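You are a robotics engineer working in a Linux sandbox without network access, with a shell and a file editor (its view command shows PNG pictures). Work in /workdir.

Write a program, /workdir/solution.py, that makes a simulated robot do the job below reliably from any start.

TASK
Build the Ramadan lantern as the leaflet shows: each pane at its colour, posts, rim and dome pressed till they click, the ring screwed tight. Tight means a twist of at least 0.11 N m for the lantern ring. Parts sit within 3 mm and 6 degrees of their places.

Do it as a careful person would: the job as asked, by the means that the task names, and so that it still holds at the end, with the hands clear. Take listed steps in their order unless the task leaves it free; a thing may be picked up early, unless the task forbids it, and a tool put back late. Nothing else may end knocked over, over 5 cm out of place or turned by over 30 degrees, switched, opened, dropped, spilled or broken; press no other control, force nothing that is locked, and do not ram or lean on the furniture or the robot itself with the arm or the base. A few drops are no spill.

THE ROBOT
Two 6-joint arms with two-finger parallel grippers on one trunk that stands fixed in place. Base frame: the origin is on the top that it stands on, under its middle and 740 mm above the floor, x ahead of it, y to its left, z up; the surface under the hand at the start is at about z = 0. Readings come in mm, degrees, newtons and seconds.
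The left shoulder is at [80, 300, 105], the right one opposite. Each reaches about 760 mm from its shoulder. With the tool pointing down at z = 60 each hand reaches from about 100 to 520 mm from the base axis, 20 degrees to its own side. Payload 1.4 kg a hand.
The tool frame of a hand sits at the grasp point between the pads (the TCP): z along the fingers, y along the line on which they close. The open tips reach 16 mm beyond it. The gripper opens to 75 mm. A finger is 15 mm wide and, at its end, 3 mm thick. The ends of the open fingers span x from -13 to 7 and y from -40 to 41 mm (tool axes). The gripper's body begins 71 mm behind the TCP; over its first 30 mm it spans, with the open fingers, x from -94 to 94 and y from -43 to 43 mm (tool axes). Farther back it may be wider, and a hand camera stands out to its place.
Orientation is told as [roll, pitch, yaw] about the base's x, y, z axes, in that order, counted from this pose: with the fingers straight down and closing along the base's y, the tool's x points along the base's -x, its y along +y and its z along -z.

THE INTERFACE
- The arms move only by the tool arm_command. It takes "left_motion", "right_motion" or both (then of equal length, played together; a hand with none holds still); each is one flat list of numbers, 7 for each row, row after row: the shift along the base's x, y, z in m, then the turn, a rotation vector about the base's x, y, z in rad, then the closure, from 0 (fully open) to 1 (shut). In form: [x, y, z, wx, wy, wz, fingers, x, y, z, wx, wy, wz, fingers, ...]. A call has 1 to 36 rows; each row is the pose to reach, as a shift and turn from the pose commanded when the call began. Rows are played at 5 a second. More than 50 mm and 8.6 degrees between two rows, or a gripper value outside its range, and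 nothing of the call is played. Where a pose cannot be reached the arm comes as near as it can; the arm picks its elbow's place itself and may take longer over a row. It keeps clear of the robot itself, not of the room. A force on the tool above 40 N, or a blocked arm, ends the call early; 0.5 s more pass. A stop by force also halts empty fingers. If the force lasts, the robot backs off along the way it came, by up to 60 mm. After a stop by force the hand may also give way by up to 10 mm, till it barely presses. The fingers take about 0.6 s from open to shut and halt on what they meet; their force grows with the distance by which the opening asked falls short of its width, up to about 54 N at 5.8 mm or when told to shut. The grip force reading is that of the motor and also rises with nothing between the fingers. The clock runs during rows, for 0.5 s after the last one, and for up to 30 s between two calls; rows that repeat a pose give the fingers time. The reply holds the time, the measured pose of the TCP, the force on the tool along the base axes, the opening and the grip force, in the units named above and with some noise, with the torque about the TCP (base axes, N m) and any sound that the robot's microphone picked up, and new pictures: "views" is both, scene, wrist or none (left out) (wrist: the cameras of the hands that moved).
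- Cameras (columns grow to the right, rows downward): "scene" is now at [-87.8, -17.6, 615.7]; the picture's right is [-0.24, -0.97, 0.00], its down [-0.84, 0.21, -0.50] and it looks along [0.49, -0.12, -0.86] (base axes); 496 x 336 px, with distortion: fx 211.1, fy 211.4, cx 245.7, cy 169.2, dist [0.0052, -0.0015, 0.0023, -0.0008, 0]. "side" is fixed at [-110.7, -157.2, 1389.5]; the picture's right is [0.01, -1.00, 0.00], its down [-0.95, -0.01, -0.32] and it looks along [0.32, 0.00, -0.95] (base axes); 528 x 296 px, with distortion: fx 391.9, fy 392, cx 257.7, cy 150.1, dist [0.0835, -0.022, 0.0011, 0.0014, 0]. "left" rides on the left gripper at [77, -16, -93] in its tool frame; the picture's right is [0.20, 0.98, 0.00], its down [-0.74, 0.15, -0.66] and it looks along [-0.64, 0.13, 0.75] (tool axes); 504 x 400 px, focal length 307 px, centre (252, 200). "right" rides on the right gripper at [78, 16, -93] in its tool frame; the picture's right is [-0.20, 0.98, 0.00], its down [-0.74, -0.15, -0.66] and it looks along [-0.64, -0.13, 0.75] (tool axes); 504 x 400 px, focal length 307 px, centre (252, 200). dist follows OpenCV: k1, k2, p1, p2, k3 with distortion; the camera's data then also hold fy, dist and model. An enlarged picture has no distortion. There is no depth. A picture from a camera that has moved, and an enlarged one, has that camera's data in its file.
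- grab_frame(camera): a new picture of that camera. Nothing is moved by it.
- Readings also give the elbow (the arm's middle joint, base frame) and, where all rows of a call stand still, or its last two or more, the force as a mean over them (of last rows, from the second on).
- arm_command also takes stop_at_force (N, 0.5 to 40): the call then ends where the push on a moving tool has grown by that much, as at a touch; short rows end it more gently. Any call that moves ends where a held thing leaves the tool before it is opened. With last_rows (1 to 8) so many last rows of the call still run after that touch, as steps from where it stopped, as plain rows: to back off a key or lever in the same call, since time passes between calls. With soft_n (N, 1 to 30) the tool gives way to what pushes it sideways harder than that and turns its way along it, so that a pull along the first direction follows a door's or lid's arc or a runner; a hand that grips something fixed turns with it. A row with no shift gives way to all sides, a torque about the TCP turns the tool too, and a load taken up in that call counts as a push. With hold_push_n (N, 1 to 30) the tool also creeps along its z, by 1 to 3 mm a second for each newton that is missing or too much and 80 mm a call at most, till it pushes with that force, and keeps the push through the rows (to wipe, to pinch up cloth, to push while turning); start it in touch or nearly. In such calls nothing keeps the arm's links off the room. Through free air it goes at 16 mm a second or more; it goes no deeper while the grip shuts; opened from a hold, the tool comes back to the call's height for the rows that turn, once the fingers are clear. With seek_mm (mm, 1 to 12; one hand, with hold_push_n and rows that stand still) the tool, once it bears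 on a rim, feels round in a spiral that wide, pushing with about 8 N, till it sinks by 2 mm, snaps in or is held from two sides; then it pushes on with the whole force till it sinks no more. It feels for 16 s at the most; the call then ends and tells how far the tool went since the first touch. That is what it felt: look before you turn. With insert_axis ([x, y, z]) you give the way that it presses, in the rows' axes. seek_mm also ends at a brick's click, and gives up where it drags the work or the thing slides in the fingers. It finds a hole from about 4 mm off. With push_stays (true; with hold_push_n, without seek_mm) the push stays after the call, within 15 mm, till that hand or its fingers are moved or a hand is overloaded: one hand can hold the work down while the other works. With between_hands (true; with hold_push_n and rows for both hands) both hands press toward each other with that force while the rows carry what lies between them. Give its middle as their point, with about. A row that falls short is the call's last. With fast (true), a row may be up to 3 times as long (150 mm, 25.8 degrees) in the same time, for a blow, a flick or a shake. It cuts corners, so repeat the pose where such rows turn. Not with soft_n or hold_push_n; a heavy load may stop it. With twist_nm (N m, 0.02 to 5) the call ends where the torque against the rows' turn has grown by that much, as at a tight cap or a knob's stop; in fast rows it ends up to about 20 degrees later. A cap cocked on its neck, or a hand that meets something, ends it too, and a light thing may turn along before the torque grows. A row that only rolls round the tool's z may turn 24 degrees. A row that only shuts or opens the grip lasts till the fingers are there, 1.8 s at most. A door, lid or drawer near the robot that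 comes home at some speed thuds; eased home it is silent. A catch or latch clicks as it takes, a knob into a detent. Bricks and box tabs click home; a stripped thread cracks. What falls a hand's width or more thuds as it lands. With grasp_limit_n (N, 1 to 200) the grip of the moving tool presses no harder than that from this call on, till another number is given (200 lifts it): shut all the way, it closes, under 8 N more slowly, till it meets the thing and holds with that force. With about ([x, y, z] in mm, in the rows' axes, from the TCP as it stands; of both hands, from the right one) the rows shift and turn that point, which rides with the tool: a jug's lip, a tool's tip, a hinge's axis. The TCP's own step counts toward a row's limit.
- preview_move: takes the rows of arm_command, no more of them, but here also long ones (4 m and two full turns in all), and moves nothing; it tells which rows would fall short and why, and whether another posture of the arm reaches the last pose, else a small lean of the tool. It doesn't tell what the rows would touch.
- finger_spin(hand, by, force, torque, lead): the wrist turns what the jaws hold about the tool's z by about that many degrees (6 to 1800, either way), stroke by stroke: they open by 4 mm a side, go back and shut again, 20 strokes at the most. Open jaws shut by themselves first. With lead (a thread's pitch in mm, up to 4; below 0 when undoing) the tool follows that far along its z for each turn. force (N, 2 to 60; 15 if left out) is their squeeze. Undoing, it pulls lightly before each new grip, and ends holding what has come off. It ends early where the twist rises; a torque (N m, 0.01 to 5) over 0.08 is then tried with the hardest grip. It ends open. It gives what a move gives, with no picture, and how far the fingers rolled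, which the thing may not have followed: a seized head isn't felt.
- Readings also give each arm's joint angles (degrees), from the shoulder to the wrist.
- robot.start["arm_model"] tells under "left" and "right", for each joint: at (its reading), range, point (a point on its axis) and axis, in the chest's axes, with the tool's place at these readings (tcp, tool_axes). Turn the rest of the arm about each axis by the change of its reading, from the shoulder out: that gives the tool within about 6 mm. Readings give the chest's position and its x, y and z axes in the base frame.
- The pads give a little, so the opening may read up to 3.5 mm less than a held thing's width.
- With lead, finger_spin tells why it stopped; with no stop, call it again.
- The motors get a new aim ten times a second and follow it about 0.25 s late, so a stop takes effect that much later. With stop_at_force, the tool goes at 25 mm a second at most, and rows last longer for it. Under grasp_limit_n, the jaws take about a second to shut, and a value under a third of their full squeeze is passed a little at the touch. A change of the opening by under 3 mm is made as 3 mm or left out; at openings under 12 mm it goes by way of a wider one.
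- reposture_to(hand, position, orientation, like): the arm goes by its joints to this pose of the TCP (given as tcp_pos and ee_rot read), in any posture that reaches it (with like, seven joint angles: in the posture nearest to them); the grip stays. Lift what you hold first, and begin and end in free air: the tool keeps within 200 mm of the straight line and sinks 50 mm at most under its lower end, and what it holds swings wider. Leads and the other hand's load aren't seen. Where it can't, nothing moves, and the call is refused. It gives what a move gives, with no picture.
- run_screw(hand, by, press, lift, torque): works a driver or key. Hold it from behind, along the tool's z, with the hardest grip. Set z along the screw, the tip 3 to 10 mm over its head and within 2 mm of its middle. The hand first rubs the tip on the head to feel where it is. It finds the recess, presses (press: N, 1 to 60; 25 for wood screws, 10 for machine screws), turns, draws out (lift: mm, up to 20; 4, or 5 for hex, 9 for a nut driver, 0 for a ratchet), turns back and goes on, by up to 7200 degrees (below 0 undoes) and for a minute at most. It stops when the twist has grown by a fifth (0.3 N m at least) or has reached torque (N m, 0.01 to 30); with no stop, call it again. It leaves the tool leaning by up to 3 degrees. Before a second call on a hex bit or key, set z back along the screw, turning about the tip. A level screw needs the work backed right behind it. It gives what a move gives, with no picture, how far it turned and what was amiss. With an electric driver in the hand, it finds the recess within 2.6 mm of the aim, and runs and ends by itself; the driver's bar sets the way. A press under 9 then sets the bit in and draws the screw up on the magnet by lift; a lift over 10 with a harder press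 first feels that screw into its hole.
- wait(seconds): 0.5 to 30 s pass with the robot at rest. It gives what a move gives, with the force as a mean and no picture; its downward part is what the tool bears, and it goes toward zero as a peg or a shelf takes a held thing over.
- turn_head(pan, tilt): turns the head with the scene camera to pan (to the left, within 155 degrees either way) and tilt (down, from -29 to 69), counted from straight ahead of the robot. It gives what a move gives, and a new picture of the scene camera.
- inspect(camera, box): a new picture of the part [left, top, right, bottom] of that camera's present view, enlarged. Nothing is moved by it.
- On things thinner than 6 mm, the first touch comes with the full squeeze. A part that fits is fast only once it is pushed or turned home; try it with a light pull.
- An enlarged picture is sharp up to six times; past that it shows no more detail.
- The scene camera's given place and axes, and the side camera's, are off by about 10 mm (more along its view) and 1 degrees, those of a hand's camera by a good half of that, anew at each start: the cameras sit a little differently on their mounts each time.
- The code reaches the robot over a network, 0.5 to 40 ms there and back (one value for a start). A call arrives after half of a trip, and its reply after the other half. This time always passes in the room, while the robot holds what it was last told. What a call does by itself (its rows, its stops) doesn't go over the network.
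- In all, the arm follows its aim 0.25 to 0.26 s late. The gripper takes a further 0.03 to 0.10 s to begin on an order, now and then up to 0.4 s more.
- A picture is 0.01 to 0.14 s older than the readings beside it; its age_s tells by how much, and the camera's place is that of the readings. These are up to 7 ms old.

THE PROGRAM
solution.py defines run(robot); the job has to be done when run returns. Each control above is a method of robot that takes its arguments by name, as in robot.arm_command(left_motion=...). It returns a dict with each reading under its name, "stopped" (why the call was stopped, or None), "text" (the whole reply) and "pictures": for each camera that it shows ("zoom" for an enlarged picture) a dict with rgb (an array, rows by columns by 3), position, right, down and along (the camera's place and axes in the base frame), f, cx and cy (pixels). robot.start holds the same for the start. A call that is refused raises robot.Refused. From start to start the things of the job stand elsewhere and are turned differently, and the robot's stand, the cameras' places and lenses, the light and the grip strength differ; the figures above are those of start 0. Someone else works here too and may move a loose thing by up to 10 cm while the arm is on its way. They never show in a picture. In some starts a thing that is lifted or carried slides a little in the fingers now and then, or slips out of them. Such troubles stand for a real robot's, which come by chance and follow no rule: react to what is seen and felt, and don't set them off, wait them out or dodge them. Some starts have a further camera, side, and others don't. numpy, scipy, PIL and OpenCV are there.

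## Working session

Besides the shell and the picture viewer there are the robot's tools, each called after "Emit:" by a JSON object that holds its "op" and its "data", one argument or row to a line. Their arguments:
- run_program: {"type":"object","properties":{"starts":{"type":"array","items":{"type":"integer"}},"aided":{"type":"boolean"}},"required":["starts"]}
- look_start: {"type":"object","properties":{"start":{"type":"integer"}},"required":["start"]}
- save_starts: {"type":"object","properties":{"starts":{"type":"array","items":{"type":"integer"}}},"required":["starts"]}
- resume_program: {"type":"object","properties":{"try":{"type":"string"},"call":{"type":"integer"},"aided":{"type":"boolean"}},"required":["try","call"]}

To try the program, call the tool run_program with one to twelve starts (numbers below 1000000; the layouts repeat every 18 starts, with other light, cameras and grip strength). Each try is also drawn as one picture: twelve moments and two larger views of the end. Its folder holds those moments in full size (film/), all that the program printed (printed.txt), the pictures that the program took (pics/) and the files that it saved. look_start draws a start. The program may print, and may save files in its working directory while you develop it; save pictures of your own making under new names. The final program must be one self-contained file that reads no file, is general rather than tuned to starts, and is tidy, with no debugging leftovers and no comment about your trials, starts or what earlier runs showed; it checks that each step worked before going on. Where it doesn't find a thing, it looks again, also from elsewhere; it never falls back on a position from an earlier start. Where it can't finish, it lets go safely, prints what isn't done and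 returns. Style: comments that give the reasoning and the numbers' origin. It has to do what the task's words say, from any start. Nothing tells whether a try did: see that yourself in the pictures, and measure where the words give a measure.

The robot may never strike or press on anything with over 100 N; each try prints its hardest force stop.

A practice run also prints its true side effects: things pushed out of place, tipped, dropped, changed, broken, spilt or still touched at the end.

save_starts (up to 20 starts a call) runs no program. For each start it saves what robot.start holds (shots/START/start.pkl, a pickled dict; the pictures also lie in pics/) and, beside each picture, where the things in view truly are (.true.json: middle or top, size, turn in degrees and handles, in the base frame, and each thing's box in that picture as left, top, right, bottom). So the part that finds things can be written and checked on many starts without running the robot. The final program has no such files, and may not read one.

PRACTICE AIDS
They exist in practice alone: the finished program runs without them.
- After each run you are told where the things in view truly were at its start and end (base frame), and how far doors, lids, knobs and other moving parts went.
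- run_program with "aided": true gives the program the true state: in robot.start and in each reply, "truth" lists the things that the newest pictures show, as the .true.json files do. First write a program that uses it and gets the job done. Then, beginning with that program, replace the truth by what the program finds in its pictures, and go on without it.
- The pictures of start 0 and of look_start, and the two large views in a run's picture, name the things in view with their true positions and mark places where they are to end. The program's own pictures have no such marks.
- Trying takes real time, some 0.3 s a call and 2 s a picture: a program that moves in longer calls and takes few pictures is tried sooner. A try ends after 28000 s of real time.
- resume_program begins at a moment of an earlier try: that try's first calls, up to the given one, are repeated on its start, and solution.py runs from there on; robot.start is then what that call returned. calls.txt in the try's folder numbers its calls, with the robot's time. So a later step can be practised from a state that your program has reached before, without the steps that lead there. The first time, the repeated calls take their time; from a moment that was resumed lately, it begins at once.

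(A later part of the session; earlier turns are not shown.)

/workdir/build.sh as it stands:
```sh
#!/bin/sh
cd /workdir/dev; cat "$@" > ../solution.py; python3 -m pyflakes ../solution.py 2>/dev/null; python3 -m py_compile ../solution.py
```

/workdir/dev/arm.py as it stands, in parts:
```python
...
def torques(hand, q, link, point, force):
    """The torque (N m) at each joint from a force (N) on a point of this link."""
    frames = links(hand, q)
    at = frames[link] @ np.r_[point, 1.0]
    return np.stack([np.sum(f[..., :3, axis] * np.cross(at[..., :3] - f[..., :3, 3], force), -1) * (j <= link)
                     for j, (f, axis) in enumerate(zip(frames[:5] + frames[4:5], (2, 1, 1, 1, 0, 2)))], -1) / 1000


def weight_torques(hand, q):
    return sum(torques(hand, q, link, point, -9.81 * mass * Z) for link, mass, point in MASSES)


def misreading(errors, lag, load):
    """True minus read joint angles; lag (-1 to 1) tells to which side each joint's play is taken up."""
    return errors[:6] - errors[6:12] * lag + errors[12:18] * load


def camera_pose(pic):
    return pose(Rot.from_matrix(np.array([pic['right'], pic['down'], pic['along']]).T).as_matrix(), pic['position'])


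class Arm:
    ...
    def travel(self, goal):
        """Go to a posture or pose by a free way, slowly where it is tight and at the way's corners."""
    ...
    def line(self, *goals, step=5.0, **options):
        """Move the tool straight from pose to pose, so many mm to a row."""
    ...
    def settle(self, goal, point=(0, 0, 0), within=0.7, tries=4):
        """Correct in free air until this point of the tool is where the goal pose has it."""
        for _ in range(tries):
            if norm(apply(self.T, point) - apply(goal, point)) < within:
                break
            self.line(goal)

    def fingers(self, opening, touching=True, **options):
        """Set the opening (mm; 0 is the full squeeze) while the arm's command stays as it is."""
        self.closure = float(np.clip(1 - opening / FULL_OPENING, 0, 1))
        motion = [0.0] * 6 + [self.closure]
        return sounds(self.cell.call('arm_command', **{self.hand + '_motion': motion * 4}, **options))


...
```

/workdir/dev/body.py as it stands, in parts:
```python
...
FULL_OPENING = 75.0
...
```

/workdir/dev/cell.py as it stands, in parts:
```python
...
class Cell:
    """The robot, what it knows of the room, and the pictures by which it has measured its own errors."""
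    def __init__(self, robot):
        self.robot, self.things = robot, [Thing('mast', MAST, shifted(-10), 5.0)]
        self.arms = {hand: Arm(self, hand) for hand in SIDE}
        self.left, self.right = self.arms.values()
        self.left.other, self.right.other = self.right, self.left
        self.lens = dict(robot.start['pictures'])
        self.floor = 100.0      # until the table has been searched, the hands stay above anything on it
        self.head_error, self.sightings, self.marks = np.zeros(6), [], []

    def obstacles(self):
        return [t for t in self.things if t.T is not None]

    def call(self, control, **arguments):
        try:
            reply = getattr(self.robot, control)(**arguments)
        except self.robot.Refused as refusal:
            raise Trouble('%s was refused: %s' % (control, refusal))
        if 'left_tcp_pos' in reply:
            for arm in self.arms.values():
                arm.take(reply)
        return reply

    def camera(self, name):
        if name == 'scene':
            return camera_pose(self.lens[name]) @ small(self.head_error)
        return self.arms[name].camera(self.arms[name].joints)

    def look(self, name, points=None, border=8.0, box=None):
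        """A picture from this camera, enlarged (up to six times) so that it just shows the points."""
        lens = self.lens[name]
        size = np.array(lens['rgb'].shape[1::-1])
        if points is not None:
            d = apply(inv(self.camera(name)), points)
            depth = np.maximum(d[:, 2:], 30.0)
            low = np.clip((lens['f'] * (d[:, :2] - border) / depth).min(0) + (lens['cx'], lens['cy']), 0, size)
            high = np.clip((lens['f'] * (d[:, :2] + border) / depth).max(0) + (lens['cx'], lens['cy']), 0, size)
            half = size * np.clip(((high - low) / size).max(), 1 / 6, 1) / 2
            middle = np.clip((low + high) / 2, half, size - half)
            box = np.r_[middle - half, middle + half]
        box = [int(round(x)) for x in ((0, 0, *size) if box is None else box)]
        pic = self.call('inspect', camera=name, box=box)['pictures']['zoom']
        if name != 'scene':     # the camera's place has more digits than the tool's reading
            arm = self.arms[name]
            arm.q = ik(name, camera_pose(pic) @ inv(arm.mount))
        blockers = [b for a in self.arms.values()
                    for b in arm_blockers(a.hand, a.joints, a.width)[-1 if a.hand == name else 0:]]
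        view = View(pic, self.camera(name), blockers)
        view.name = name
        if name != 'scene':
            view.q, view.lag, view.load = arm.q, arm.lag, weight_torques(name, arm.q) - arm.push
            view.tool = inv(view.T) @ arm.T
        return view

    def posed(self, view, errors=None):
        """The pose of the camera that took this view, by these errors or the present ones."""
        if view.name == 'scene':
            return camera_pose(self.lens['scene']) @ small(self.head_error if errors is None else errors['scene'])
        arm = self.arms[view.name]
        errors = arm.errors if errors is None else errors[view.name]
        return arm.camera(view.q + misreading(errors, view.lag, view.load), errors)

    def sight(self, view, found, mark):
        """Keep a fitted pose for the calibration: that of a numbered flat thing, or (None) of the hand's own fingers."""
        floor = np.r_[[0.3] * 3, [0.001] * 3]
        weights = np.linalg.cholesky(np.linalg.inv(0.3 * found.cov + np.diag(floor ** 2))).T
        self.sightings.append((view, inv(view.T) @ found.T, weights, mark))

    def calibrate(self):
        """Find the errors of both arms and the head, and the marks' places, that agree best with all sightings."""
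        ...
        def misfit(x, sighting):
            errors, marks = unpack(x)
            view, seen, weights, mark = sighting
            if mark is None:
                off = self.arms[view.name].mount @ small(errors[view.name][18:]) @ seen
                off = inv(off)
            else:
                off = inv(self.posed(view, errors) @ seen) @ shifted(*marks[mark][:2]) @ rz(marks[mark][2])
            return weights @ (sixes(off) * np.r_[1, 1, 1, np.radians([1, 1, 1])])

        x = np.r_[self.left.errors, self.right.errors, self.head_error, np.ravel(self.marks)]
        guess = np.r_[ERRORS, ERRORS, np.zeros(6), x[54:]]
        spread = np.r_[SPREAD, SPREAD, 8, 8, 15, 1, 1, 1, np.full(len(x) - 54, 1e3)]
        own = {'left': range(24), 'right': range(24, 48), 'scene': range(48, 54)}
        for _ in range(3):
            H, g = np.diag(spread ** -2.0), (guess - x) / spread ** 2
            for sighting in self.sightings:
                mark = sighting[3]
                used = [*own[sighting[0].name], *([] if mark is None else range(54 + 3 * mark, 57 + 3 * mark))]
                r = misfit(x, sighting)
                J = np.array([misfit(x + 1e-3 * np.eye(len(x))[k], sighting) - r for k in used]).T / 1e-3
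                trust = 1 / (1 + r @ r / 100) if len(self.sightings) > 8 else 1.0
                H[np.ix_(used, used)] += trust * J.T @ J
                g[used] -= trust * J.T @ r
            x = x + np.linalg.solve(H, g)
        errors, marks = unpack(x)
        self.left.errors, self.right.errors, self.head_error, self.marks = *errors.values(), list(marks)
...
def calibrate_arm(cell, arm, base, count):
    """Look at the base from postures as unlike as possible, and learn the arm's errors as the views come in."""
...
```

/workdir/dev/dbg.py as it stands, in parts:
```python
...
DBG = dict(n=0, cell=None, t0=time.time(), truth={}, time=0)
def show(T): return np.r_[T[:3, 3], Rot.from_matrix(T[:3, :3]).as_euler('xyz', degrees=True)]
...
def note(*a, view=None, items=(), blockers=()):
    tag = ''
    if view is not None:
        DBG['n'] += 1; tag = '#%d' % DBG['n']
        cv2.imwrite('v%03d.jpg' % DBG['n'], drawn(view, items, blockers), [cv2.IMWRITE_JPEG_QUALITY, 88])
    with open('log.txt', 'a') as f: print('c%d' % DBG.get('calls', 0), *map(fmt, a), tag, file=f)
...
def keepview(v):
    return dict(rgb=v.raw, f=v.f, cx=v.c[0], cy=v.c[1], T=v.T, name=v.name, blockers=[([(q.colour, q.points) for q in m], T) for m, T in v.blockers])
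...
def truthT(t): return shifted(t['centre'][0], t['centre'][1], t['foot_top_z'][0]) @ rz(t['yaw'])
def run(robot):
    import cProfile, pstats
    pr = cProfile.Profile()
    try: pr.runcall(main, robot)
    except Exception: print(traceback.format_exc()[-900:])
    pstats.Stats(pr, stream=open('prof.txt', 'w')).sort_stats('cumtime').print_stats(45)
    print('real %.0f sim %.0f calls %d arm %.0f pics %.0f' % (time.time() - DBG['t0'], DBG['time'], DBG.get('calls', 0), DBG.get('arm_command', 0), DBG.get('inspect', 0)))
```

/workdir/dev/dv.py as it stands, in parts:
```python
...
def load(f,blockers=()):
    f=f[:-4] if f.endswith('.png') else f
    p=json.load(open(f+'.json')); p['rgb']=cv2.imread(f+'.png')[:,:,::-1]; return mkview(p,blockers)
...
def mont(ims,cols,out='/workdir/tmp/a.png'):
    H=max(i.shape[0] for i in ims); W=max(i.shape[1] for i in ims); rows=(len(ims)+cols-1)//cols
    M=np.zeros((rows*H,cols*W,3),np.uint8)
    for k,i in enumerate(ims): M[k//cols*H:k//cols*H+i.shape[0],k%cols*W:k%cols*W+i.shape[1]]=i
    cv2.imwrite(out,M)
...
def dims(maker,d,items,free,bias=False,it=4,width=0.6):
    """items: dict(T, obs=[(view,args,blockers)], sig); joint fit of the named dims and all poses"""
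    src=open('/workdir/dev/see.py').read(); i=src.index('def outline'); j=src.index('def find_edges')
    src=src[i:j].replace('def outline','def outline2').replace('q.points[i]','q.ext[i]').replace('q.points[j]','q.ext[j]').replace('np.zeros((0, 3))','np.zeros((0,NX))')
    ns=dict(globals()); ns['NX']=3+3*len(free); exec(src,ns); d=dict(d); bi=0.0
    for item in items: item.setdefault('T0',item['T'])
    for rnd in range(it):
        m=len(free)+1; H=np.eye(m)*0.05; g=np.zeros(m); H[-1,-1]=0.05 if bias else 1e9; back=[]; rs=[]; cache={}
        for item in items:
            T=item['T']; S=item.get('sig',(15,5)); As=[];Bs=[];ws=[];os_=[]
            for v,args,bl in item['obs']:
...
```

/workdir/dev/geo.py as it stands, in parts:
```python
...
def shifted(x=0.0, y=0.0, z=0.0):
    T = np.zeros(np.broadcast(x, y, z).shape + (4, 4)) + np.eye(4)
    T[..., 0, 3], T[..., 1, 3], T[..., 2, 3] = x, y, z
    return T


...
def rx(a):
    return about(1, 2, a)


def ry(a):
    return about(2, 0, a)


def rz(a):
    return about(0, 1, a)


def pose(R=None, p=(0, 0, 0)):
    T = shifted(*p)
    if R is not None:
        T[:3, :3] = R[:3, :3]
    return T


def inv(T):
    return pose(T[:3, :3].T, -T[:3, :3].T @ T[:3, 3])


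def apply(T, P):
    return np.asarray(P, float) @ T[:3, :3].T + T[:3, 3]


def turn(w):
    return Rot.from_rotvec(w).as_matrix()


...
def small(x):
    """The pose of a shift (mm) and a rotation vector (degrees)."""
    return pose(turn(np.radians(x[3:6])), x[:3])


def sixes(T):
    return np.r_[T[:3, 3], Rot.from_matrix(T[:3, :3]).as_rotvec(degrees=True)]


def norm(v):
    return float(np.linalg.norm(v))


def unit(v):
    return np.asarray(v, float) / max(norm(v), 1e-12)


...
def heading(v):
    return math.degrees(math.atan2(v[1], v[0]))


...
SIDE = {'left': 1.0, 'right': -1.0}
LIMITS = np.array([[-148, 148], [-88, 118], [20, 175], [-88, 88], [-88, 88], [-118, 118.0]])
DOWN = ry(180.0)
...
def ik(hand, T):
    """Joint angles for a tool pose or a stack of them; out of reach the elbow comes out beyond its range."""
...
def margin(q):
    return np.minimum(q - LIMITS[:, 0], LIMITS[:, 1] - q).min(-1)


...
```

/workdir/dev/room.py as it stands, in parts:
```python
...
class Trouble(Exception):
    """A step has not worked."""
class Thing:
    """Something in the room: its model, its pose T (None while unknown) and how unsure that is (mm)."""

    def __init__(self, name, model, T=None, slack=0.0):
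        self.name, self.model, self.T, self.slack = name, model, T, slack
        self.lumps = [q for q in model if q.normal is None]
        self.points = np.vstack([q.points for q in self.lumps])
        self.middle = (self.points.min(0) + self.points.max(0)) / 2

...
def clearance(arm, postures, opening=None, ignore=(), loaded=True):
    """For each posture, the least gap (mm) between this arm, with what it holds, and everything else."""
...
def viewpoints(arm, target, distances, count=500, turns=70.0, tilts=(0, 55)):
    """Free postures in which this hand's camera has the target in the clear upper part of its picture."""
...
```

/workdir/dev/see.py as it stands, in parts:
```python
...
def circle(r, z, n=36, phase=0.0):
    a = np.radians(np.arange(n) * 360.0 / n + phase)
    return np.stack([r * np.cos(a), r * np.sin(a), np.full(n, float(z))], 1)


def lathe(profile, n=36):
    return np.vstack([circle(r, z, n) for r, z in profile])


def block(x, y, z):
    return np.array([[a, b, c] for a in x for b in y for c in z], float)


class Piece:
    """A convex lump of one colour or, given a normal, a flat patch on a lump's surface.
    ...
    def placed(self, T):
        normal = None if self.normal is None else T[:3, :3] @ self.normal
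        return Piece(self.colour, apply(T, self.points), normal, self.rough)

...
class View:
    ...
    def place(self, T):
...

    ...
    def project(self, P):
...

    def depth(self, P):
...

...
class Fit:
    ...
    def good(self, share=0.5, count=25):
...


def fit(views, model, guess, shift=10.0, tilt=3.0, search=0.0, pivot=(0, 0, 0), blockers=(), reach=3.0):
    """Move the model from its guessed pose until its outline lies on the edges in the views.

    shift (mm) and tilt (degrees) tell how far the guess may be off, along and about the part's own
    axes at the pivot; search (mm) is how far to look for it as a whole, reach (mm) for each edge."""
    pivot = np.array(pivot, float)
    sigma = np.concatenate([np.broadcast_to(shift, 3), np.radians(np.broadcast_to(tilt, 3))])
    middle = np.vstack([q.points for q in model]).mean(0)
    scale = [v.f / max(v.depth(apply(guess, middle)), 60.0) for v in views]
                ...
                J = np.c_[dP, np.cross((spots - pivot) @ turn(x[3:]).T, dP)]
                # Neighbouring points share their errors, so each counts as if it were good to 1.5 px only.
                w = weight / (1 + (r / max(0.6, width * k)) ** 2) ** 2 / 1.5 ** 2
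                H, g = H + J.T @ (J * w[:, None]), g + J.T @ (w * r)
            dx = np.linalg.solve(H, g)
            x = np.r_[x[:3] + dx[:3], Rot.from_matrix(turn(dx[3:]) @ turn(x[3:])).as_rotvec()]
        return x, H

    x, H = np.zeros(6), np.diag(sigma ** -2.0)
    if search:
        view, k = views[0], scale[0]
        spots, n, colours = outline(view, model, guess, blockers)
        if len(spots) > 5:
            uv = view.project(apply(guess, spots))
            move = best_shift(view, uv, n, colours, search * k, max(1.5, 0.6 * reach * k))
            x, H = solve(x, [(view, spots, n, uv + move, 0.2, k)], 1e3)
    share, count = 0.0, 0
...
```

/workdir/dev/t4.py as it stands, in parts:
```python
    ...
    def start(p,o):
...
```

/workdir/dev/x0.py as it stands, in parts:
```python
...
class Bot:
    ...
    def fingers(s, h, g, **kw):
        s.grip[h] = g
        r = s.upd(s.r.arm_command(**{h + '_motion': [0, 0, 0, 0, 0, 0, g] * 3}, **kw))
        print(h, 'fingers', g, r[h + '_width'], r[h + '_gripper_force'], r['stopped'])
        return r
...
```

```bash
cd /workdir
cat > tmp/f1.py <<'E'
exec(open('dev/dv.py').read())
for f in ('room','arm','cell'): exec(open(f'dev/{f}.py').read())
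class R: start=pickle.load(open('shots/0/start.pkl','rb'))
cell=Cell(R); cell.floor=0
wall=lambda x,y:Thing('wall',[Piece(None,block(x,y,(0,900)))],np.eye(4))
cell.things+=[wall((548,900),(-900,900)),wall((-100,900),(420,900))]
for a in cell.arms.values(): a.slack=0; a.q=ik(a.hand,shifted(230,300*SIDE[a.hand],240)@ry(-25)@DOWN)
def score(a,Ts,op=15):
    Q=ik(a.hand,Ts); m=margin(Q); Q=np.clip(Q,LIMITS[:,0],LIMITS[:,1]); c=clearance(a,Q.reshape(-1,6),op).reshape(m.shape); return np.minimum(m,c/1.5)
L,Rr=cell.left,cell.right
for t in (30,40):
  print('pane tilt',t,'worst yaw / best yaw')
  for x in (140,170,200,230,260,290):
    row=''
    for y in (-20,20,60,100,140):
        a=np.arange(0,360,10)
        T=shifted(x,y)@rz(a)@shifted(48.9)@rz(np.array([90,-90])[:,None])@shifted(-5,0,np.array([116,138])[:,None,None])@ry(-t)@DOWN
        s=score(L,T).min(0).max(0).reshape(6,6).min(0); row+='  %4.0f/%3.0f'%(s.min(),s.max())
    print(x,row)
print('right: dome t25 / ring strokes t45 +-45 / ring place t75')
for x in (140,170,200,230,260,290):
    row=''
    for y in (-20,20,60,100,140):
        h=heading((x-60,y+300))
        d=score(Rr,shifted(x,y,215)@rz(h+np.array([-20,0,20]))@ry(-25)@DOWN).max()
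        r=score(Rr,shifted(x,y,250)@rz(h+np.array([-45,0,45]))@ry(-45)@DOWN).min()
        p=score(Rr,shifted(x,y,222)@rz(h+np.array([-20,0,20]))@ry(-75)@DOWN).max()
        row+='  %3.0f/%3.0f/%3.0f'%(d,r,p)
    print(x,row)
E
python3 tmp/f1.py
```

```text
pane tilt 30 worst yaw / best yaw
140    -27/ -5   -17/ -5   -30/-17   -52/-34   -62/-43
170    -13/  4   -12/  3   -21/-10   -41/-31   -58/-40
200     -1/ 15     3/ 17   -10/  0   -28/-16   -43/-30
230     -4/ 15     0/ 18     2/ 11   -14/ -6   -26/-16
260     -7/ 14     0/ 15     1/ 19    -1/  9   -11/  0
290    -10/ 10    -5/ 16     1/ 16     2/ 19     4/ 12
pane tilt 40 worst yaw / best yaw
140    -31/ -9   -28/-19   -52/-40   -61/-50   -62/-52
170    -16/  0   -20/-10   -42/-30   -60/-45   -62/-46
200     -4/ 17   -11/  0   -31/-17   -50/-31   -61/-42
230     -7/ 18    -4/  8   -19/ -9   -34/-22   -46/-29
260    -11/ 19    -2/ 18    -6/  4   -19/ -6   -29/-11
290    -12/ 15    -9/ 21    -2/ 17    -5/  7   -12/ -0
right: dome t25 / ring strokes t45 +-45 / ring place t75
140    17/  3/ 36   18/-12/ 39   17/-16/ 40   13/ -8/ 41    6/  1/ 38
170    18/ 10/ 36   18/ -0/ 40   16/  1/ 45   13/  8/ 50    4/ 13/ 48
200    18/ 17/ 37   17/ 18/ 41   15/ 17/ 46   11/ 17/ 52   -0/ 12/ 56
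230    18/ 17/ 39   17/ 19/ 43   14/ 18/ 48    9/ 16/ 54   -6/ 10/ 59
260    17/ 18/ 40   16/ 19/ 45   13/ 18/ 50    6/ 14/ 56   -6/  5/ 61
290    17/ 19/ 43   15/ 18/ 47   11/ 17/ 53   -0/ 12/ 59   -6/ -6/ 61
```

```bash
cd /workdir; python3 - <<'E'
s=open('dev/see.py').read()
i=s.index('def fit(')
s=s[:i]+'''def fit(views, model, guess, shift=10.0, tilt=3.0, search=0.0, frame=None, blockers=(), reach=3.0):
    """Move the model from its guessed pose until its outline lies on the edges in the views.

    shift (mm) and tilt (degrees) tell how far the guess may be off, along and about the axes of frame (or
    else the model's own); search (mm) is how far to look for it as a whole, reach (mm) for each edge."""
    frame = guess if frame is None else frame
    within = inv(frame) @ guess
    sigma = np.concatenate([np.broadcast_to(shift, 3), np.radians(np.broadcast_to(tilt, 3))])
    middle = np.vstack([q.points for q in model]).mean(0)
    scale = [v.f / max(v.depth(apply(guess, middle)), 60.0) for v in views]

    def posed(x):
        return frame @ pose(turn(x[3:]), x[:3]) @ within

    def solve(x, data, width):
        for _ in range(4):
            H, g = np.diag(sigma ** -2.0), -x / sigma ** 2
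            T = posed(x)
            for view, spots, n, target, weight, k in data:
                P = apply(T, spots)
                d = (P - view.o) @ view.R
                r = np.sum((target - view.project(P)) * n, 1)
                dP = view.f / d[:, 2:] * (np.c_[n, -np.sum(n * d[:, :2], 1) / d[:, 2]] @ view.R.T) @ frame[:3, :3]
                J = np.c_[dP, np.cross(apply(within, spots) @ turn(x[3:]).T, dP)]
                # Neighbouring points share their errors, so each counts as if it were good to 1.5 px only,
                # or to 0.4 mm where that is more: the models are no better.
                w = weight / (1 + (r / max(0.6, width * k)) ** 2) ** 2 / max(1.5, 0.4 * k) ** 2
                H, g = H + J.T @ (J * w[:, None]), g + J.T @ (w * r)
            dx = np.linalg.solve(H, g)
            x = np.r_[x[:3] + dx[:3], Rot.from_matrix(turn(dx[3:]) @ turn(x[3:])).as_rotvec()]
        return x, H

'''+s[s.index("    x, H = np.zeros(6), np.diag(sigma ** -2.0)"):]+"\n\n"
open('dev/see.py','w').write(s)
s=open('dev/cell.py').read()
s=s.replace("""        view.name = name
        if name != 'scene':
            view.q, view.lag, view.load = arm.q, arm.lag, weight_torques(name, arm.q) - arm.push
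            view.tool = inv(view.T) @ arm.T
        return view
""","""        view.name = name
        view.readings = None if name == 'scene' else (arm.q, arm.lag, weight_torques(name, arm.q) - arm.push)
        return view
""")
s=s.replace(s[s.index("    def posed(self"):s.index("    def sight(")],'''    def posed(self, name, readings, errors):
        """Where a camera was at these readings, if the robot has these errors."""
        if name == 'scene':
            return camera_pose(self.lens[name]) @ small(errors[name])
        q, lag, load = readings
        return self.arms[name].camera(q + misreading(errors[name], lag, load), errors[name])

''')
s=s.replace("self.sightings.append((view, inv(view.T)","self.sightings.append((view.name, view.readings, inv(view.T)")
s=s.replace("""            view, seen, weights, mark = sighting
            if mark is None:
                off = self.arms[view.name].mount @ small(errors[view.name][18:]) @ seen
                off = inv(off)
            else:
                off = inv(self.posed(view, errors) @ seen) @ shifted""","""            name, readings, seen, weights, mark = sighting
            if mark is None:
                off = inv(self.arms[name].mount @ small(errors[name][18:]) @ seen)
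            else:
                off = inv(self.posed(name, readings, errors) @ seen) @ shifted""")
s=s.replace("mark = sighting[3]","mark = sighting[-1]").replace("own[sighting[0].name]","own[sighting[0]]")
open('dev/cell.py','w').write(s)
s=open('dev/room.py').read()
s=s.replace('''    def __init__(self, name, model, T=None, slack=0.0):
        self.name, self.model, self.T, self.slack = name, model, T, slack
''','''    def __init__(self, name, model, T=None, slack=0.0, turns=1):
        self.name, self.model, self.T, self.slack = name, model, T, slack
        self.alike = rz(np.arange(turns) * 360.0 / turns)       # the turns that leave it looking the same
        self.seat = None        # once it is built in: its pose on the base
''')
open('dev/room.py','w').write(s)
E
cat > dev/parts.py <<'E'
# ---------------------------------------------------------------- the lantern's parts
# All sizes (mm) were measured in enlarged pictures of the parts. Each part's origin is the middle of its
# underside, and the corners of the six-sided ones lie on its x axis.

COLOURS = ('red', 'green', 'blue')
BASE_TOP, BASE_SIDE, WELL_FLOOR, WELL_SIDE = 30.4, 61.2, 16.3, 11.6     # the well is the candle's socket
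SLOT_OUT, PIN_OUT, PIN_TOP = 48.9, 56.4, 38.0
PANE_HEIGHT, POST_HEIGHT, POST_PIN = 102.0, 90.0, 8.0
RIM_PLATE, COLLAR_TOP, COLLAR_OUT = 6.0, 16.0, 36.0
KNOB_TOP, STUD_TOP, CROWN_HEIGHT = 76.0, 98.0, 12.0
RING_LOOP = 29.5
RACK_PLACES = np.arange(100, -101, -40)
RACK_FLOOR = 5.0


def base_model(marks=()):
    model = [Piece('gold', lathe([(77, 0), (77, 5.3), (73.1, 16.3)], 6)),
             Piece('gold', lathe([(70.7, 16.3), (70.7, BASE_TOP)], 6))]
    for k, colour in enumerate(marks):
        model += [Piece(colour, block((53, 61.4), (-17.8, 17.8), (30.8,)), Z).placed(rz(60 * k + 30)),
                  Piece(colour, block((61.4,), (-17.8, 17.8), (18.8, 30.8)), X).placed(rz(60 * k + 30))]
    return model


def pane_model(colour):
    return [Piece(colour, block((-21, 21), (-2, 2), (0, PANE_HEIGHT)))]


def six_walls(outer, inner, bottom, top):
    return [Piece('gold', np.vstack([circle(r, z, 6, 60 * k)[:2] for r in (outer, inner) for z in (bottom, top)]))
            for k in range(6)]


def dome_model():
    profile = [(46, 10), (50, 26), (36, 46), (14, 60)]
    model = [Piece('gold', lathe([(46, 0), (46, 10)], 6)), Piece('gold', lathe(profile, 6)),
             Piece('gold', lathe([(12, 60), (12, KNOB_TOP)])),
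             Piece('gold', lathe([(3, KNOB_TOP), (3, STUD_TOP - 1.5), (2, STUD_TOP)], 16))]
    return model


def ring_model():
    tube = apply(shifted(14.6) @ rx(90), circle(2.6, 0, 12))
    arc = Piece('gold', np.vstack([tube, apply(rz(20), tube)]))
    return [Piece('gold', lathe([(10.4, 0), (10.4, 10.5), (4.1, 16.9)], 24))] + \
        [arc.placed(shifted(z=RING_LOOP) @ rx(90) @ rz(20 * k)) for k in range(18)]


POST = [Piece('brass', lathe([(5.5, 0), (5.5, POST_HEIGHT)], 24)),
        Piece('brass', lathe([(2.3, POST_HEIGHT), (2.3, 95.5), (0.8, POST_HEIGHT + POST_PIN)], 12))]
CANDLE = [Piece('wax', lathe([(11, 0), (11, 53)])), Piece('white', circle(11, 53), Z)]
RIM = six_walls(69.25, 40.25, 0, RIM_PLATE) + six_walls(42.8, 40.25, RIM_PLATE, COLLAR_TOP)
CROWN = [Piece('teal', lathe([(16, 0), (16, CROWN_HEIGHT)])), Piece('bore', circle(3.2, CROWN_HEIGHT, 16), Z)]
PANE_RACK = [Piece('wood', block((-32, 32), (-116.5, 116.5), (0, 22)))]
POST_RACK = [Piece('wood', block((-23.7, 23.7), (-118, 118), (0, 27.7)))]


E
cat > dev/skills.py <<'E'
# ---------------------------------------------------------------- looking at a part, taking it, bringing it in

def others(cell, *things):
    """What may stand in the way of a look at these things."""
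    return [(t.lumps, t.T) for t in cell.things if t.T is not None and t not in things and t.lumps[0].colour]


def lantern_model(cell):
    """The base with all that is built in. Panes and candle stand loosely, so nothing is measured by them."""
    model = list(cell.base.model)
    for part in cell.built():
        for q in part.model:
            colour = 'gold' if q.colour == 'brass' else q.colour
            model.append(Piece(colour, q.points, q.normal, colour in COLOURS + ('wax', 'white')).placed(part.seat))
    return model


def see_lantern(cell, view, search=0.0):
    return fit([view], lantern_model(cell), cell.base.T, (3, 3, 2), (0.7, 0.7, 1.5), search,
               blockers=others(cell, cell.base, *cell.built()))


def see(arm, thing, search=12.0, shift=(10, 10, 2), tilt=(0.7, 0.7, 10)):
    """Look at a thing with this hand's camera and, if it is about where it was, put its pose right."""
    cell = arm.cell
    view = cell.look(arm.hand, apply(thing.T, thing.points), search + 6)
    found = fit([view], thing.model, thing.T, shift, tilt, search, pose(p=thing.T[:3, 3]), others(cell, thing))
    note('see', thing.name, found.T, sixes(inv(thing.T) @ found.T), found.share, found.count, view=view, items=[(thing.model, found.T)], blockers=others(cell, thing))
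    if found.good(0.45):
        cell.put(thing, found.T)
    return found.good(0.45)


def held_at(point, tilt, pad=(2, 0, 8)):
    """Tool poses that point along a part's x, tilted so far, and have this point of it on this spot of the pads."""
    return shifted(*point) @ ry(-np.asarray(tilt, float)) @ DOWN @ shifted(*-np.array(pad, float))


def ease(arm, poses, opening, ignore):
    """How comfortably the empty arm takes each of these tool poses: joint range to spare plus room."""
    postures = ik(arm.hand, poses)
    spare = arm.margin(postures)
    score = np.full(spare.shape, -np.inf)
    if np.any(spare > 2):
        room = clearance(arm, postures[spare > 2], opening, ignore, loaded=False)
        score[spare > 2] = np.where(room > 0, np.minimum(spare[spare > 2], 14) + np.minimum(room, 12), -np.inf)
    return score


def approach(T, distance):
    """The tool pose so far before a grasp: between straight up and straight back along the fingers."""
    away = np.asarray(Z - 0.6 * T[..., :3, 2])
    out = np.array(T)
    out[..., :3, 3] += distance * away / np.linalg.norm(away, axis=-1, keepdims=True)
    return out


def choose_grasp(arms, part, grasps, costs, opening, lift, goals, hover):
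    """The arm, the turn of the part and the grasp with which both taking it and setting it down are easiest.

    Returns the arm, the part's pose so turned, and the tool's pose on the part."""
    best = (-np.inf,)
    for arm in arms:
        take = (part.T @ part.alike)[:, None] @ grasps
        take = np.min([ease(arm, T, opening, [part]) for T in (take, approach(take, 40), shifted(z=lift) @ take)], 0)
        usable = np.isfinite(take).any(0)
        leave = goals[:, None] @ grasps[usable]
        leave = np.min([ease(arm, T, opening, [part]) for T in (leave, shifted(z=hover) @ leave)], 0)
        # Other things being equal, the wrist is best left unrolled.
        roll = np.abs(ik(arm.hand, (part.T @ part.alike)[:, None] @ grasps[usable])[..., 5])
        score = take[:, usable] + leave.max(0) - costs[usable] - 0.03 * roll
        if score.size and score.max() > best[0]:
            i, j = np.unravel_index(np.argmax(score), score.shape)
            best = (score.max(), arm, part.T @ part.alike[i], grasps[usable][j])
    if len(best) == 1:
        raise Trouble('no hand can take the %s and bring it to its place' % part.name)
    note('grasp', part.name, best[0], best[1].hand, best[3])
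    return best[1:]


def easiest(arm, goals, hover, opening):
    """Of the poses that are all the same for the held part, the one that the arm reaches best."""
    tools = goals @ inv(arm.grip)
    score = np.min([ease(arm, T, opening, [arm.held]) for T in (tools, shifted(z=hover) @ tools)], 0)
    if np.isinf(score.max()):
        raise Trouble('the %s cannot be brought to its place as it is held' % arm.held.name)
    return np.argmax(score - 0.03 * np.abs(ik(arm.hand, tools)[:, 5]))


def take(arm, part, grasp, opening, width, lift, **doubt):
    """Come up to a part, looking at it on the way, close on it and lift it."""
    arm.closure = 1 - opening / FULL_OPENING
    arm.travel(approach(part.T @ grasp, 40))
    if not see(arm, part, **doubt):
        raise Trouble('the %s is not where it was' % part.name)
    arm.line(approach(part.T @ grasp, 14))
    see(arm, part, **{**doubt, 'search': 0})
    arm.line(part.T @ grasp, step=4)
    arm.settle(part.T @ grasp, (2, 0, 8), 1.0, 2)
    before = inv(arm.T) @ part.T
    note('at grasp', sixes(inv(part.T @ grasp) @ arm.T))
    arm.fingers(0)
    note('closed', arm.width, DBG['last'][arm.hand + '_gripper_force'])
    if not width - 4.0 < arm.width < width + 2.5:
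        arm.fingers(opening)
        arm.line(approach(arm.T, 40))
        raise Trouble('the fingers missed the %s' % part.name)
    # The pads have centred the part between them and turned it flat against them.
    meant = inv(grasp)
    off = sixes(before @ grasp)
    arm.held, arm.grip = part, small(off * [1, 0, 1, 0, 1, 0]) @ meant
    arm.line(shifted(z=lift) @ arm.T)
    note('lifted', arm.width)


def measure(arm, around, search=0.0):
    """See the held part and the lantern in the same pictures, so that no error of the arm comes between them.

    The hand's camera sees little of a slide along its line of sight, so the head's helps where it can."""
    cell, part = arm.cell, arm.held
    points = np.vstack([apply(part.T, part.points), apply(cell.base.T, around)])
    views = [cell.look(arm.hand, points)]
    found = see_lantern(cell, views[0], search)
    note('lantern', sixes(inv(cell.base.T) @ found.T), found.share, found.count)
    if found.good(0.4):
        cell.put(cell.base, found.T)
    second = cell.look('scene', points)
    found = see_lantern(cell, second, 5)
    if found.good(0.5, 60):
        second.place(cell.base.T @ inv(found.T) @ second.T)
        views.append(second)
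    held = fit(views, part.model, part.T, (2.5, 0.7, 2.5), (0.8, 3, 0.8), search, arm.T @ shifted(2, 0, 8), others(cell, part))
    note('held', sixes(inv(part.T) @ held.T), held.share, held.count, 'scene', found.share, found.count, 'rel', inv(cell.base.T) @ held.T)
    for v in views: note('  ', view=v, items=[(part.model, held.T), (lantern_model(cell), cell.base.T)], blockers=others(cell, cell.base, part, *cell.built()))
    if held.good(0.3):
        arm.grip, part.T = inv(arm.T) @ held.T, held.T
    return held.good(0.3)


def tool_for(arm, place):
    """The tool pose that has the held part at this pose on the base."""
    return arm.cell.base.T @ place @ inv(arm.grip)


def offset(arm, place):
    """Shift (mm) and turn (degrees) of the held part from this pose on the base."""
    return sixes(inv(arm.cell.base.T @ place) @ arm.T @ arm.grip)


def let_go(arm, opening):
    part = arm.held
    arm.held = None
    arm.fingers(opening)
    arm.line(approach(arm.T, 35))
    return part


E
python3 - <<'E'
s=open('/workdir/dev/cell.py').read()
s=s.replace('''    def obstacles(self):
        return [t for t in self.things if t.T is not None]
''','''    def obstacles(self):
        return [t for t in self.things if t.T is not None and t not in (self.left.held, self.right.held)]

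    def built(self):
        return [t for t in self.things if t.seat is not None]

    def put(self, thing, T):
        """Note where a thing is; what is built into the base goes with it."""
        thing.T, thing.slack = T, 0.0
        for part in self.built():
            part.T = self.base.T @ part.seat
''')
s=s.replace("""                arm.take(reply)
""","""                arm.take(reply)
                if arm.held:
                    arm.held.T = arm.T @ arm.grip
""")
s=s.replace("        self.floor = 100.0","        self.base = Thing('base', base_model(), turns=6)\n        self.things.append(self.base)\n        self.floor = 100.0")
s=s.replace("""            arm.q = ik(name, camera_pose(pic) @ inv(arm.mount))
""","""            arm.q = ik(name, camera_pose(pic) @ inv(arm.mount))
            if arm.held:
                arm.held.T = arm.T @ arm.grip
""")
open('/workdir/dev/cell.py','w').write(s)
s=open('/workdir/dev/dbg.py').read()
s+='''def save_state(cell, name):
    plain = lambda o, keys: {k: getattr(o, k) for k in keys if hasattr(o, k)}
    st = dict(calls=DBG['calls'], cell=plain(cell, ('lens', 'floor', 'head_error', 'sightings', 'marks', 'colours')),
              arms={h: dict(plain(a, ('errors', 'slack', 'lag', 'side', 'sag', 'closure', 'grip', 'push', 'aim', 'mount', 'q')), held=cell.things.index(a.held) if a.held else None) for h, a in cell.arms.items()},
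              things=[dict(plain(t, ('name', 'T', 'slack', 'seat')), pts=t.points) for t in cell.things])
    pickle.dump(st, open('state_%s.pkl' % name, 'wb')); print('state', name, DBG['calls'], 'sim', DBG['time'])
def load_state(robot, path, make):
    st = pickle.load(open(path, 'rb')); robot.start['pictures'] = st['cell']['lens']; DBG['calls'] = st['calls']
    if 'left_tcp_pos' not in robot.start: print('no readings in start')
    cell = Cell(robot); cell.__dict__.update(st['cell']); make(cell, st)
    for t, d in zip(cell.things, st['things']):
        assert t.name == d['name'], (t.name, d['name']); t.T, t.slack, t.seat = d['T'], d['slack'], d['seat']
    for h, a in cell.arms.items():
        a.__dict__.update(st['arms'][h]); a.held = None if a.held is None else cell.things[a.held]
    return cell
'''
open('/workdir/dev/dbg.py','w').write(s)
E
cat > dev/t11.py <<'E'
def make(cell, st=None):
    wall=lambda x,y:Thing('wall',[Piece(None,block(x,y,(0,900)))],np.eye(4),3)
    cell.things+=[wall((548,900),(-900,900)),wall((-100,900),(465,900)),wall((-100,900),(-900,-620)),wall((425,900),(-900,-160))]
    cell.colours=('blue','red','green')*2; cell.base.model=base_model(cell.colours)
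    cell.panes=[Thing(c+' pane',pane_model(c),turns=2) for c in ('red','red','green','green','blue','blue')]
    cell.posts=[Thing('post',POST,turns=24) for _ in range(6)]
    cell.candle,cell.rim,cell.dome,cell.crown,cell.ring=Thing('candle',CANDLE,turns=24),Thing('rim',RIM,turns=6),Thing('dome',dome_model(),turns=6),Thing('crown',CROWN,turns=24),Thing('ring',ring_model(),turns=2)
    cell.racks=[Thing('pane rack',PANE_RACK),Thing('post rack',POST_RACK)]
    cell.things+=cell.panes+cell.posts+[cell.candle,cell.rim,cell.dome,cell.crown,cell.ring]+cell.racks
def park(a): a.travel(shifted(230,300*SIDE[a.hand],240)@ry(-25)@DOWN)
def setup(robot):
    cell=Cell(robot); make(cell); tr=robot.start['truth']; tr=tr['things'] if isinstance(tr,dict) else tr
    by=lambda n:sorted([t for t in tr if n in t['name']],key=lambda t:-t['centre'][1])
    for p,t in zip(cell.panes+cell.posts,by('pane')+by('post')): p.T=truthT(t)
    for p in (cell.base,cell.candle,cell.rim,cell.crown): p.T=truthT(by(p.name)[0])
    for r,ps,a in zip(cell.racks,(cell.panes,cell.posts),(10,-2)): r.T=shifted(*np.mean([p.T[:2,3] for p in ps],0))@rz(a)
    cell.dome.T=shifted(290,-255); cell.ring.T=shifted(292,-411,10.4)@rz(146)@rx(-99); cell.dome.slack=cell.ring.slack=15
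    cell.lens['scene']=cell.call('turn_head',pan=0,tilt=54)['pictures']['scene']
    for a in cell.arms.values(): park(a)
    base=cell.base; bt=base.T; cell.marks.append(np.r_[bt[:2,3],heading(bt[:,0])])
    v=cell.look('scene',apply(bt,base.points),30); F=fit([v],base.model,bt,20,2,search=30,reach=6); F=fit([v],base.model,F.T,10,2); cell.sight(v,F,0)
    for a in (cell.left,cell.right): calibrate_arm(cell,a,base,6); park(a)
    print(np.array(cell.calibrate())); print(cell.marks,show(bt)); cell.floor=0
    save_state(cell,'calib'); return cell
def main(robot):
    cell=setup(robot); data={}; a=cell.right
    for name,centre,size in (('dome',(290,-255,45),50),('ring',(282,-426,8),30)):
        centre=np.array(centre,float); C=viewpoints(a,centre,(140,200),1500,turns=90,tilts=(-10,70)); vis=[]
        for k in range(5):
            eye=np.array([unit(a.camera(q)[:3,3]-centre) for q in C])
            i=np.argmax(cdist(eye,vis).min(1)) if vis else np.argmin(eye[:,2]); vis.append(eye[i])
            a.travel(C[i]); v=cell.look(a.hand,centre+block(*[(-size,size)]*3),2); data.setdefault(name,[]).append(keepview(v))
    pickle.dump(data,open('data.pkl','wb'))
    park(a); save_state(cell,'looked')
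    base=cell.base
    grasps=held_at((0,(WELL_SIDE+BASE_SIDE)/2,BASE_TOP-7),[0,8],(0,0,16))
    goal=shifted(250,-15)@rz(heading(base.T[:,0]))
    G=base.alike[:,None]@grasps
    sc=np.min([ease(a,T@G,66,[base]) for T in (base.T,goal,shifted(z=40)@base.T)],0)-0.03*np.abs(ik('right',goal@G)[...,5]); print(sc)
    g=G.reshape(-1,4,4)[np.argmax(sc)]
    take(a,base,g,66,49.6,0)
    v=cell.look('right',apply(base.T,base.points)); note('gripped',view=v)
    for f in (0,4,8,12):
        T=a.T if f==0 else T
        a.line(shifted(z=3)@T,push=torques('right',a.joints,5,a.grip[:3,3],f*Z),touching=True); note('lift',f,sixes(inv(base.T@inv(a.grip))@a.T),a.T[2,3]-T[2,3],DBG['last']['right_contact_force'],DBG['last'].get('right_mean force'))
        v=cell.look('right',apply(base.T,base.points)); F=fit([v],base.model,base.T); note('base',F.T,F.share,view=v)
    a.line(T,touching=True)
E
./build.sh geo.py see.py body.py parts.py room.py arm.py cell.py skills.py dbg.py t11.py
```

```text
(no output)
```

Emit:
{"op": "run_program", "data": {
  "starts": [12],
  "aided": true
}}

```text
start 12: the program ran to its end; ended at 290 s after 68 calls; force stops 0; side effects: none; picture: runs/017_start12/film.png
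truly, at the start (base frame, mm): lantern base middle [335.0, -110.0, 19.0], turned -87.0 degrees; lantern candle middle [337.0, 400.0, 29.0], turned -149.0 degrees; red pane middle [461.0, 346.0, 56.0], turned 10.0 degrees; green pane middle [475.0, 268.0, 56.0], turned 10.0 degrees; blue pane middle [488.0, 189.0, 56.0], turned 10.0 degrees; red pane middle [468.0, 307.0, 56.0], turned 10.0 degrees; green pane middle [481.0, 228.0, 56.0], turned 10.0 degrees; blue pane middle [495.0, 149.0, 56.0], turned 10.0 degrees; lantern crown middle [174.0, -211.0, 6.0], turned -109.0 degrees; lantern post middle [452.0, 92.0, 54.0], turned -92.0 degrees; lantern post middle [451.0, 52.0, 54.0], turned -92.0 degrees; lantern post middle [449.0, 12.0, 54.0], turned -92.0 degrees; lantern post middle [448.0, -28.0, 54.0], turned -92.0 degrees; lantern post middle [447.0, -68.0, 54.0], turned -92.0 degrees; lantern post middle [445.0, -108.0, 54.0], turned -92.0 degrees; lantern rim middle [295.0, 138.0, 8.0], turned 111.0 degrees
truly, at the end (base frame, mm): lantern base middle [335.0, -110.0, 19.0], turned -87.0 degrees; lantern candle middle [337.0, 400.0, 29.0], turned -149.0 degrees; red pane middle [461.0, 346.0, 56.0], turned 10.0 degrees; green pane middle [475.0, 268.0, 56.0], turned 10.0 degrees; blue pane middle [488.0, 189.0, 56.0], turned 10.0 degrees; red pane middle [468.0, 307.0, 56.0], turned 10.0 degrees; green pane middle [481.0, 228.0, 56.0], turned 10.0 degrees; blue pane middle [495.0, 149.0, 56.0], turned 10.0 degrees; lantern crown middle [174.0, -211.0, 6.0], turned -109.0 degrees; lantern post middle [452.0, 92.0, 54.0], turned -92.0 degrees; lantern post middle [451.0, 52.0, 54.0], turned -92.0 degrees; lantern post middle [449.0, 12.0, 54.0], turned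 -92.0 degrees; lantern post middle [448.0, -28.0, 54.0], turned -92.0 degrees; lantern post middle [447.0, -68.0, 54.0], turned -92.0 degrees; lantern post middle [445.0, -108.0, 54.0], turned -92.0 degrees; lantern rim middle [295.0, 138.0, 8.0], turned 111.0 degrees
[ 0.35  2.52  4.57  2.47  5.2  11.21  4.91  4.58  1.92  2.01  2.59  3.98  1.98  2.78  1.84]
[array([ 338.39, -110.09,  -87.45])] [ 335. -110.    0.    0.    0.  -87.]
state calib 34 sim 91.9
state looked 60 sim 270.4
[[ -inf  -inf]
 [ -inf  -inf]
 [25.22 25.17]
 [25.18 20.16]
 [ -inf  -inf]
 [ -inf  -inf]]
Traceback (most recent call last):
  File "solution.py", line 1219, in run
    try: pr.runcall(main, robot)
         ~~~~~~~~~~^^^^^^^^^^^^^
  File "solution.py", line 1278, in main
    take(a,base,g,66,49.6,0)
    ~~~~^^^^^^^^^^^^^^^^^^^^
  File "solution.py", line 1123, in take
    raise Trouble('the fingers missed the %s' % part.name)
<run_path>.Trouble: the fingers missed the base

real 502 sim 290 calls 68 arm 380 pics 22
```

```bash
cd /workdir/runs/017_start12; cut -c1-200 log.txt; awk '{printf "%s:%s ", $1,$2}' calls.txt; echo; python3 - <<'E'
exec(open('/workdir/dev/dv.py').read())
d=pickle.load(open('data.pkl','rb'))
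mont([k['rgb'][:,:,::-1] for k in d['dome']]+[cv2.imread(f) for f in sorted(glob.glob('v*.jpg'))[-2:]]+[d['ring'][0]['rgb'][:,:,::-1],d['ring'][1]['rgb'][:,:,::-1]],3)
E
```

```text
c7 calib left [-44.36 -16.36 104.99 59.28 -16.37 12.28] 0.92 286 [ 339.24 -110.17 -86.65] #1
c9 calib left [-52.02 30.93 53.55 81.1 -7.84 -60.38] 0.96 335 [ 339.45 -112.34 -86.58] #2
c11 calib left [-58.86 34.07 51.05 80.39 6.15 65.63] 0.90 320 [ 340.89 -111.74 -86.75] #3
c13 calib left [-77.53 10.91 75.75 76.99 23.34 11.22] 0.91 393 [ 340.1 -113.41 -86.61] #4
c15 calib left [-26.48 4.33 91.97 67.04 -35.49 -41.57] 0.91 383 [ 341.23 -112.99 -86.84] #5
c17 calib left [-45.67 30.72 56.7 77.53 -17.17 -6.75] 0.88 390 [ 340.51 -112.89 -86.77] #6
c21 calib right [ 10.72 -18.1 108.06 73.11 22.97 2.47] 0.98 316 [ 338.63 -113.44 -87.07] #7
c23 calib right [ 71.35 -8.81 105.07 75.2 -32.4 -88.17] 0.93 292 [ 338.57 -111.74 -87.25] #8
c26 calib right [-22.86 -22.99 119.77 83.25 42.16 87.96] 0.68 223 [ 338.3 -110.93 -87.39] #9
c29 calib right [ 30.35 -8.88 104.32 69.85 5.44 67.21] 0.86 344 [ 338.46 -110.46 -87.4 ] #10
c31 calib right [ 57.55 -0.61 91.21 83.48 -19.74 -3.7 ] 0.96 385 [ 338.29 -110.23 -87.46] #11
c33 calib right [ 39.64 -37.07 115.41 71.32 -1.15 -42.43] 0.97 386 [ 338.39 -110.09 -87.45] #12
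c62 see base [ 339. -110.28 -0.85 -0.01 0.36 -87.37] [ 0.21 0.6 -0.85 -0.01 0.36 0.09] 0.82 340 #13
c64 see base [ 339.34 -109.29 -0.21 0.11 0.49 -87.28] [-0.97 0.39 0.64 0.12 0.13 0.09] 0.76 342 #14
c65 at grasp [-0.18 -0.02 0.09 0.13 -0.03 0.1 ] 
c66 closed 52.50 50.60 
1:1.1 2:4.6 3:8.6 4:8.6 5:12.4 6:12.4 7:12.5 8:17.1 9:17.1 10:24.8 11:24.8 12:29.9 13:30.0 14:33.9 15:34.0 16:37.8 17:37.8 18:42.2 19:45.4 20:45.4 21:45.5 22:51.2 23:51.2 24:64.2 25:69.1 26:69.1 27:74.5 28:78.8 29:78.9 30:83.8 31:83.8 32:88.6 33:88.6 34:91.9 35:113.7 36:113.8 37:126.0 38:132.1 39:132.1 40:146.1 41:153.2 42:153.2 43:171.2 44:177.0 45:177.0 46:190.9 47:190.9 48:207.0 49:207.0 50:219.0 51:223.9 52:223.9 53:243.6 54:243.6 55:255.8 56:255.8 57:260.6 58:264.9 59:264.9 60:270.4 61:275.1 62:275.1 63:277.6 64:277.6 65:279.6 66:285.7 67:287.2 68:290.2 
```

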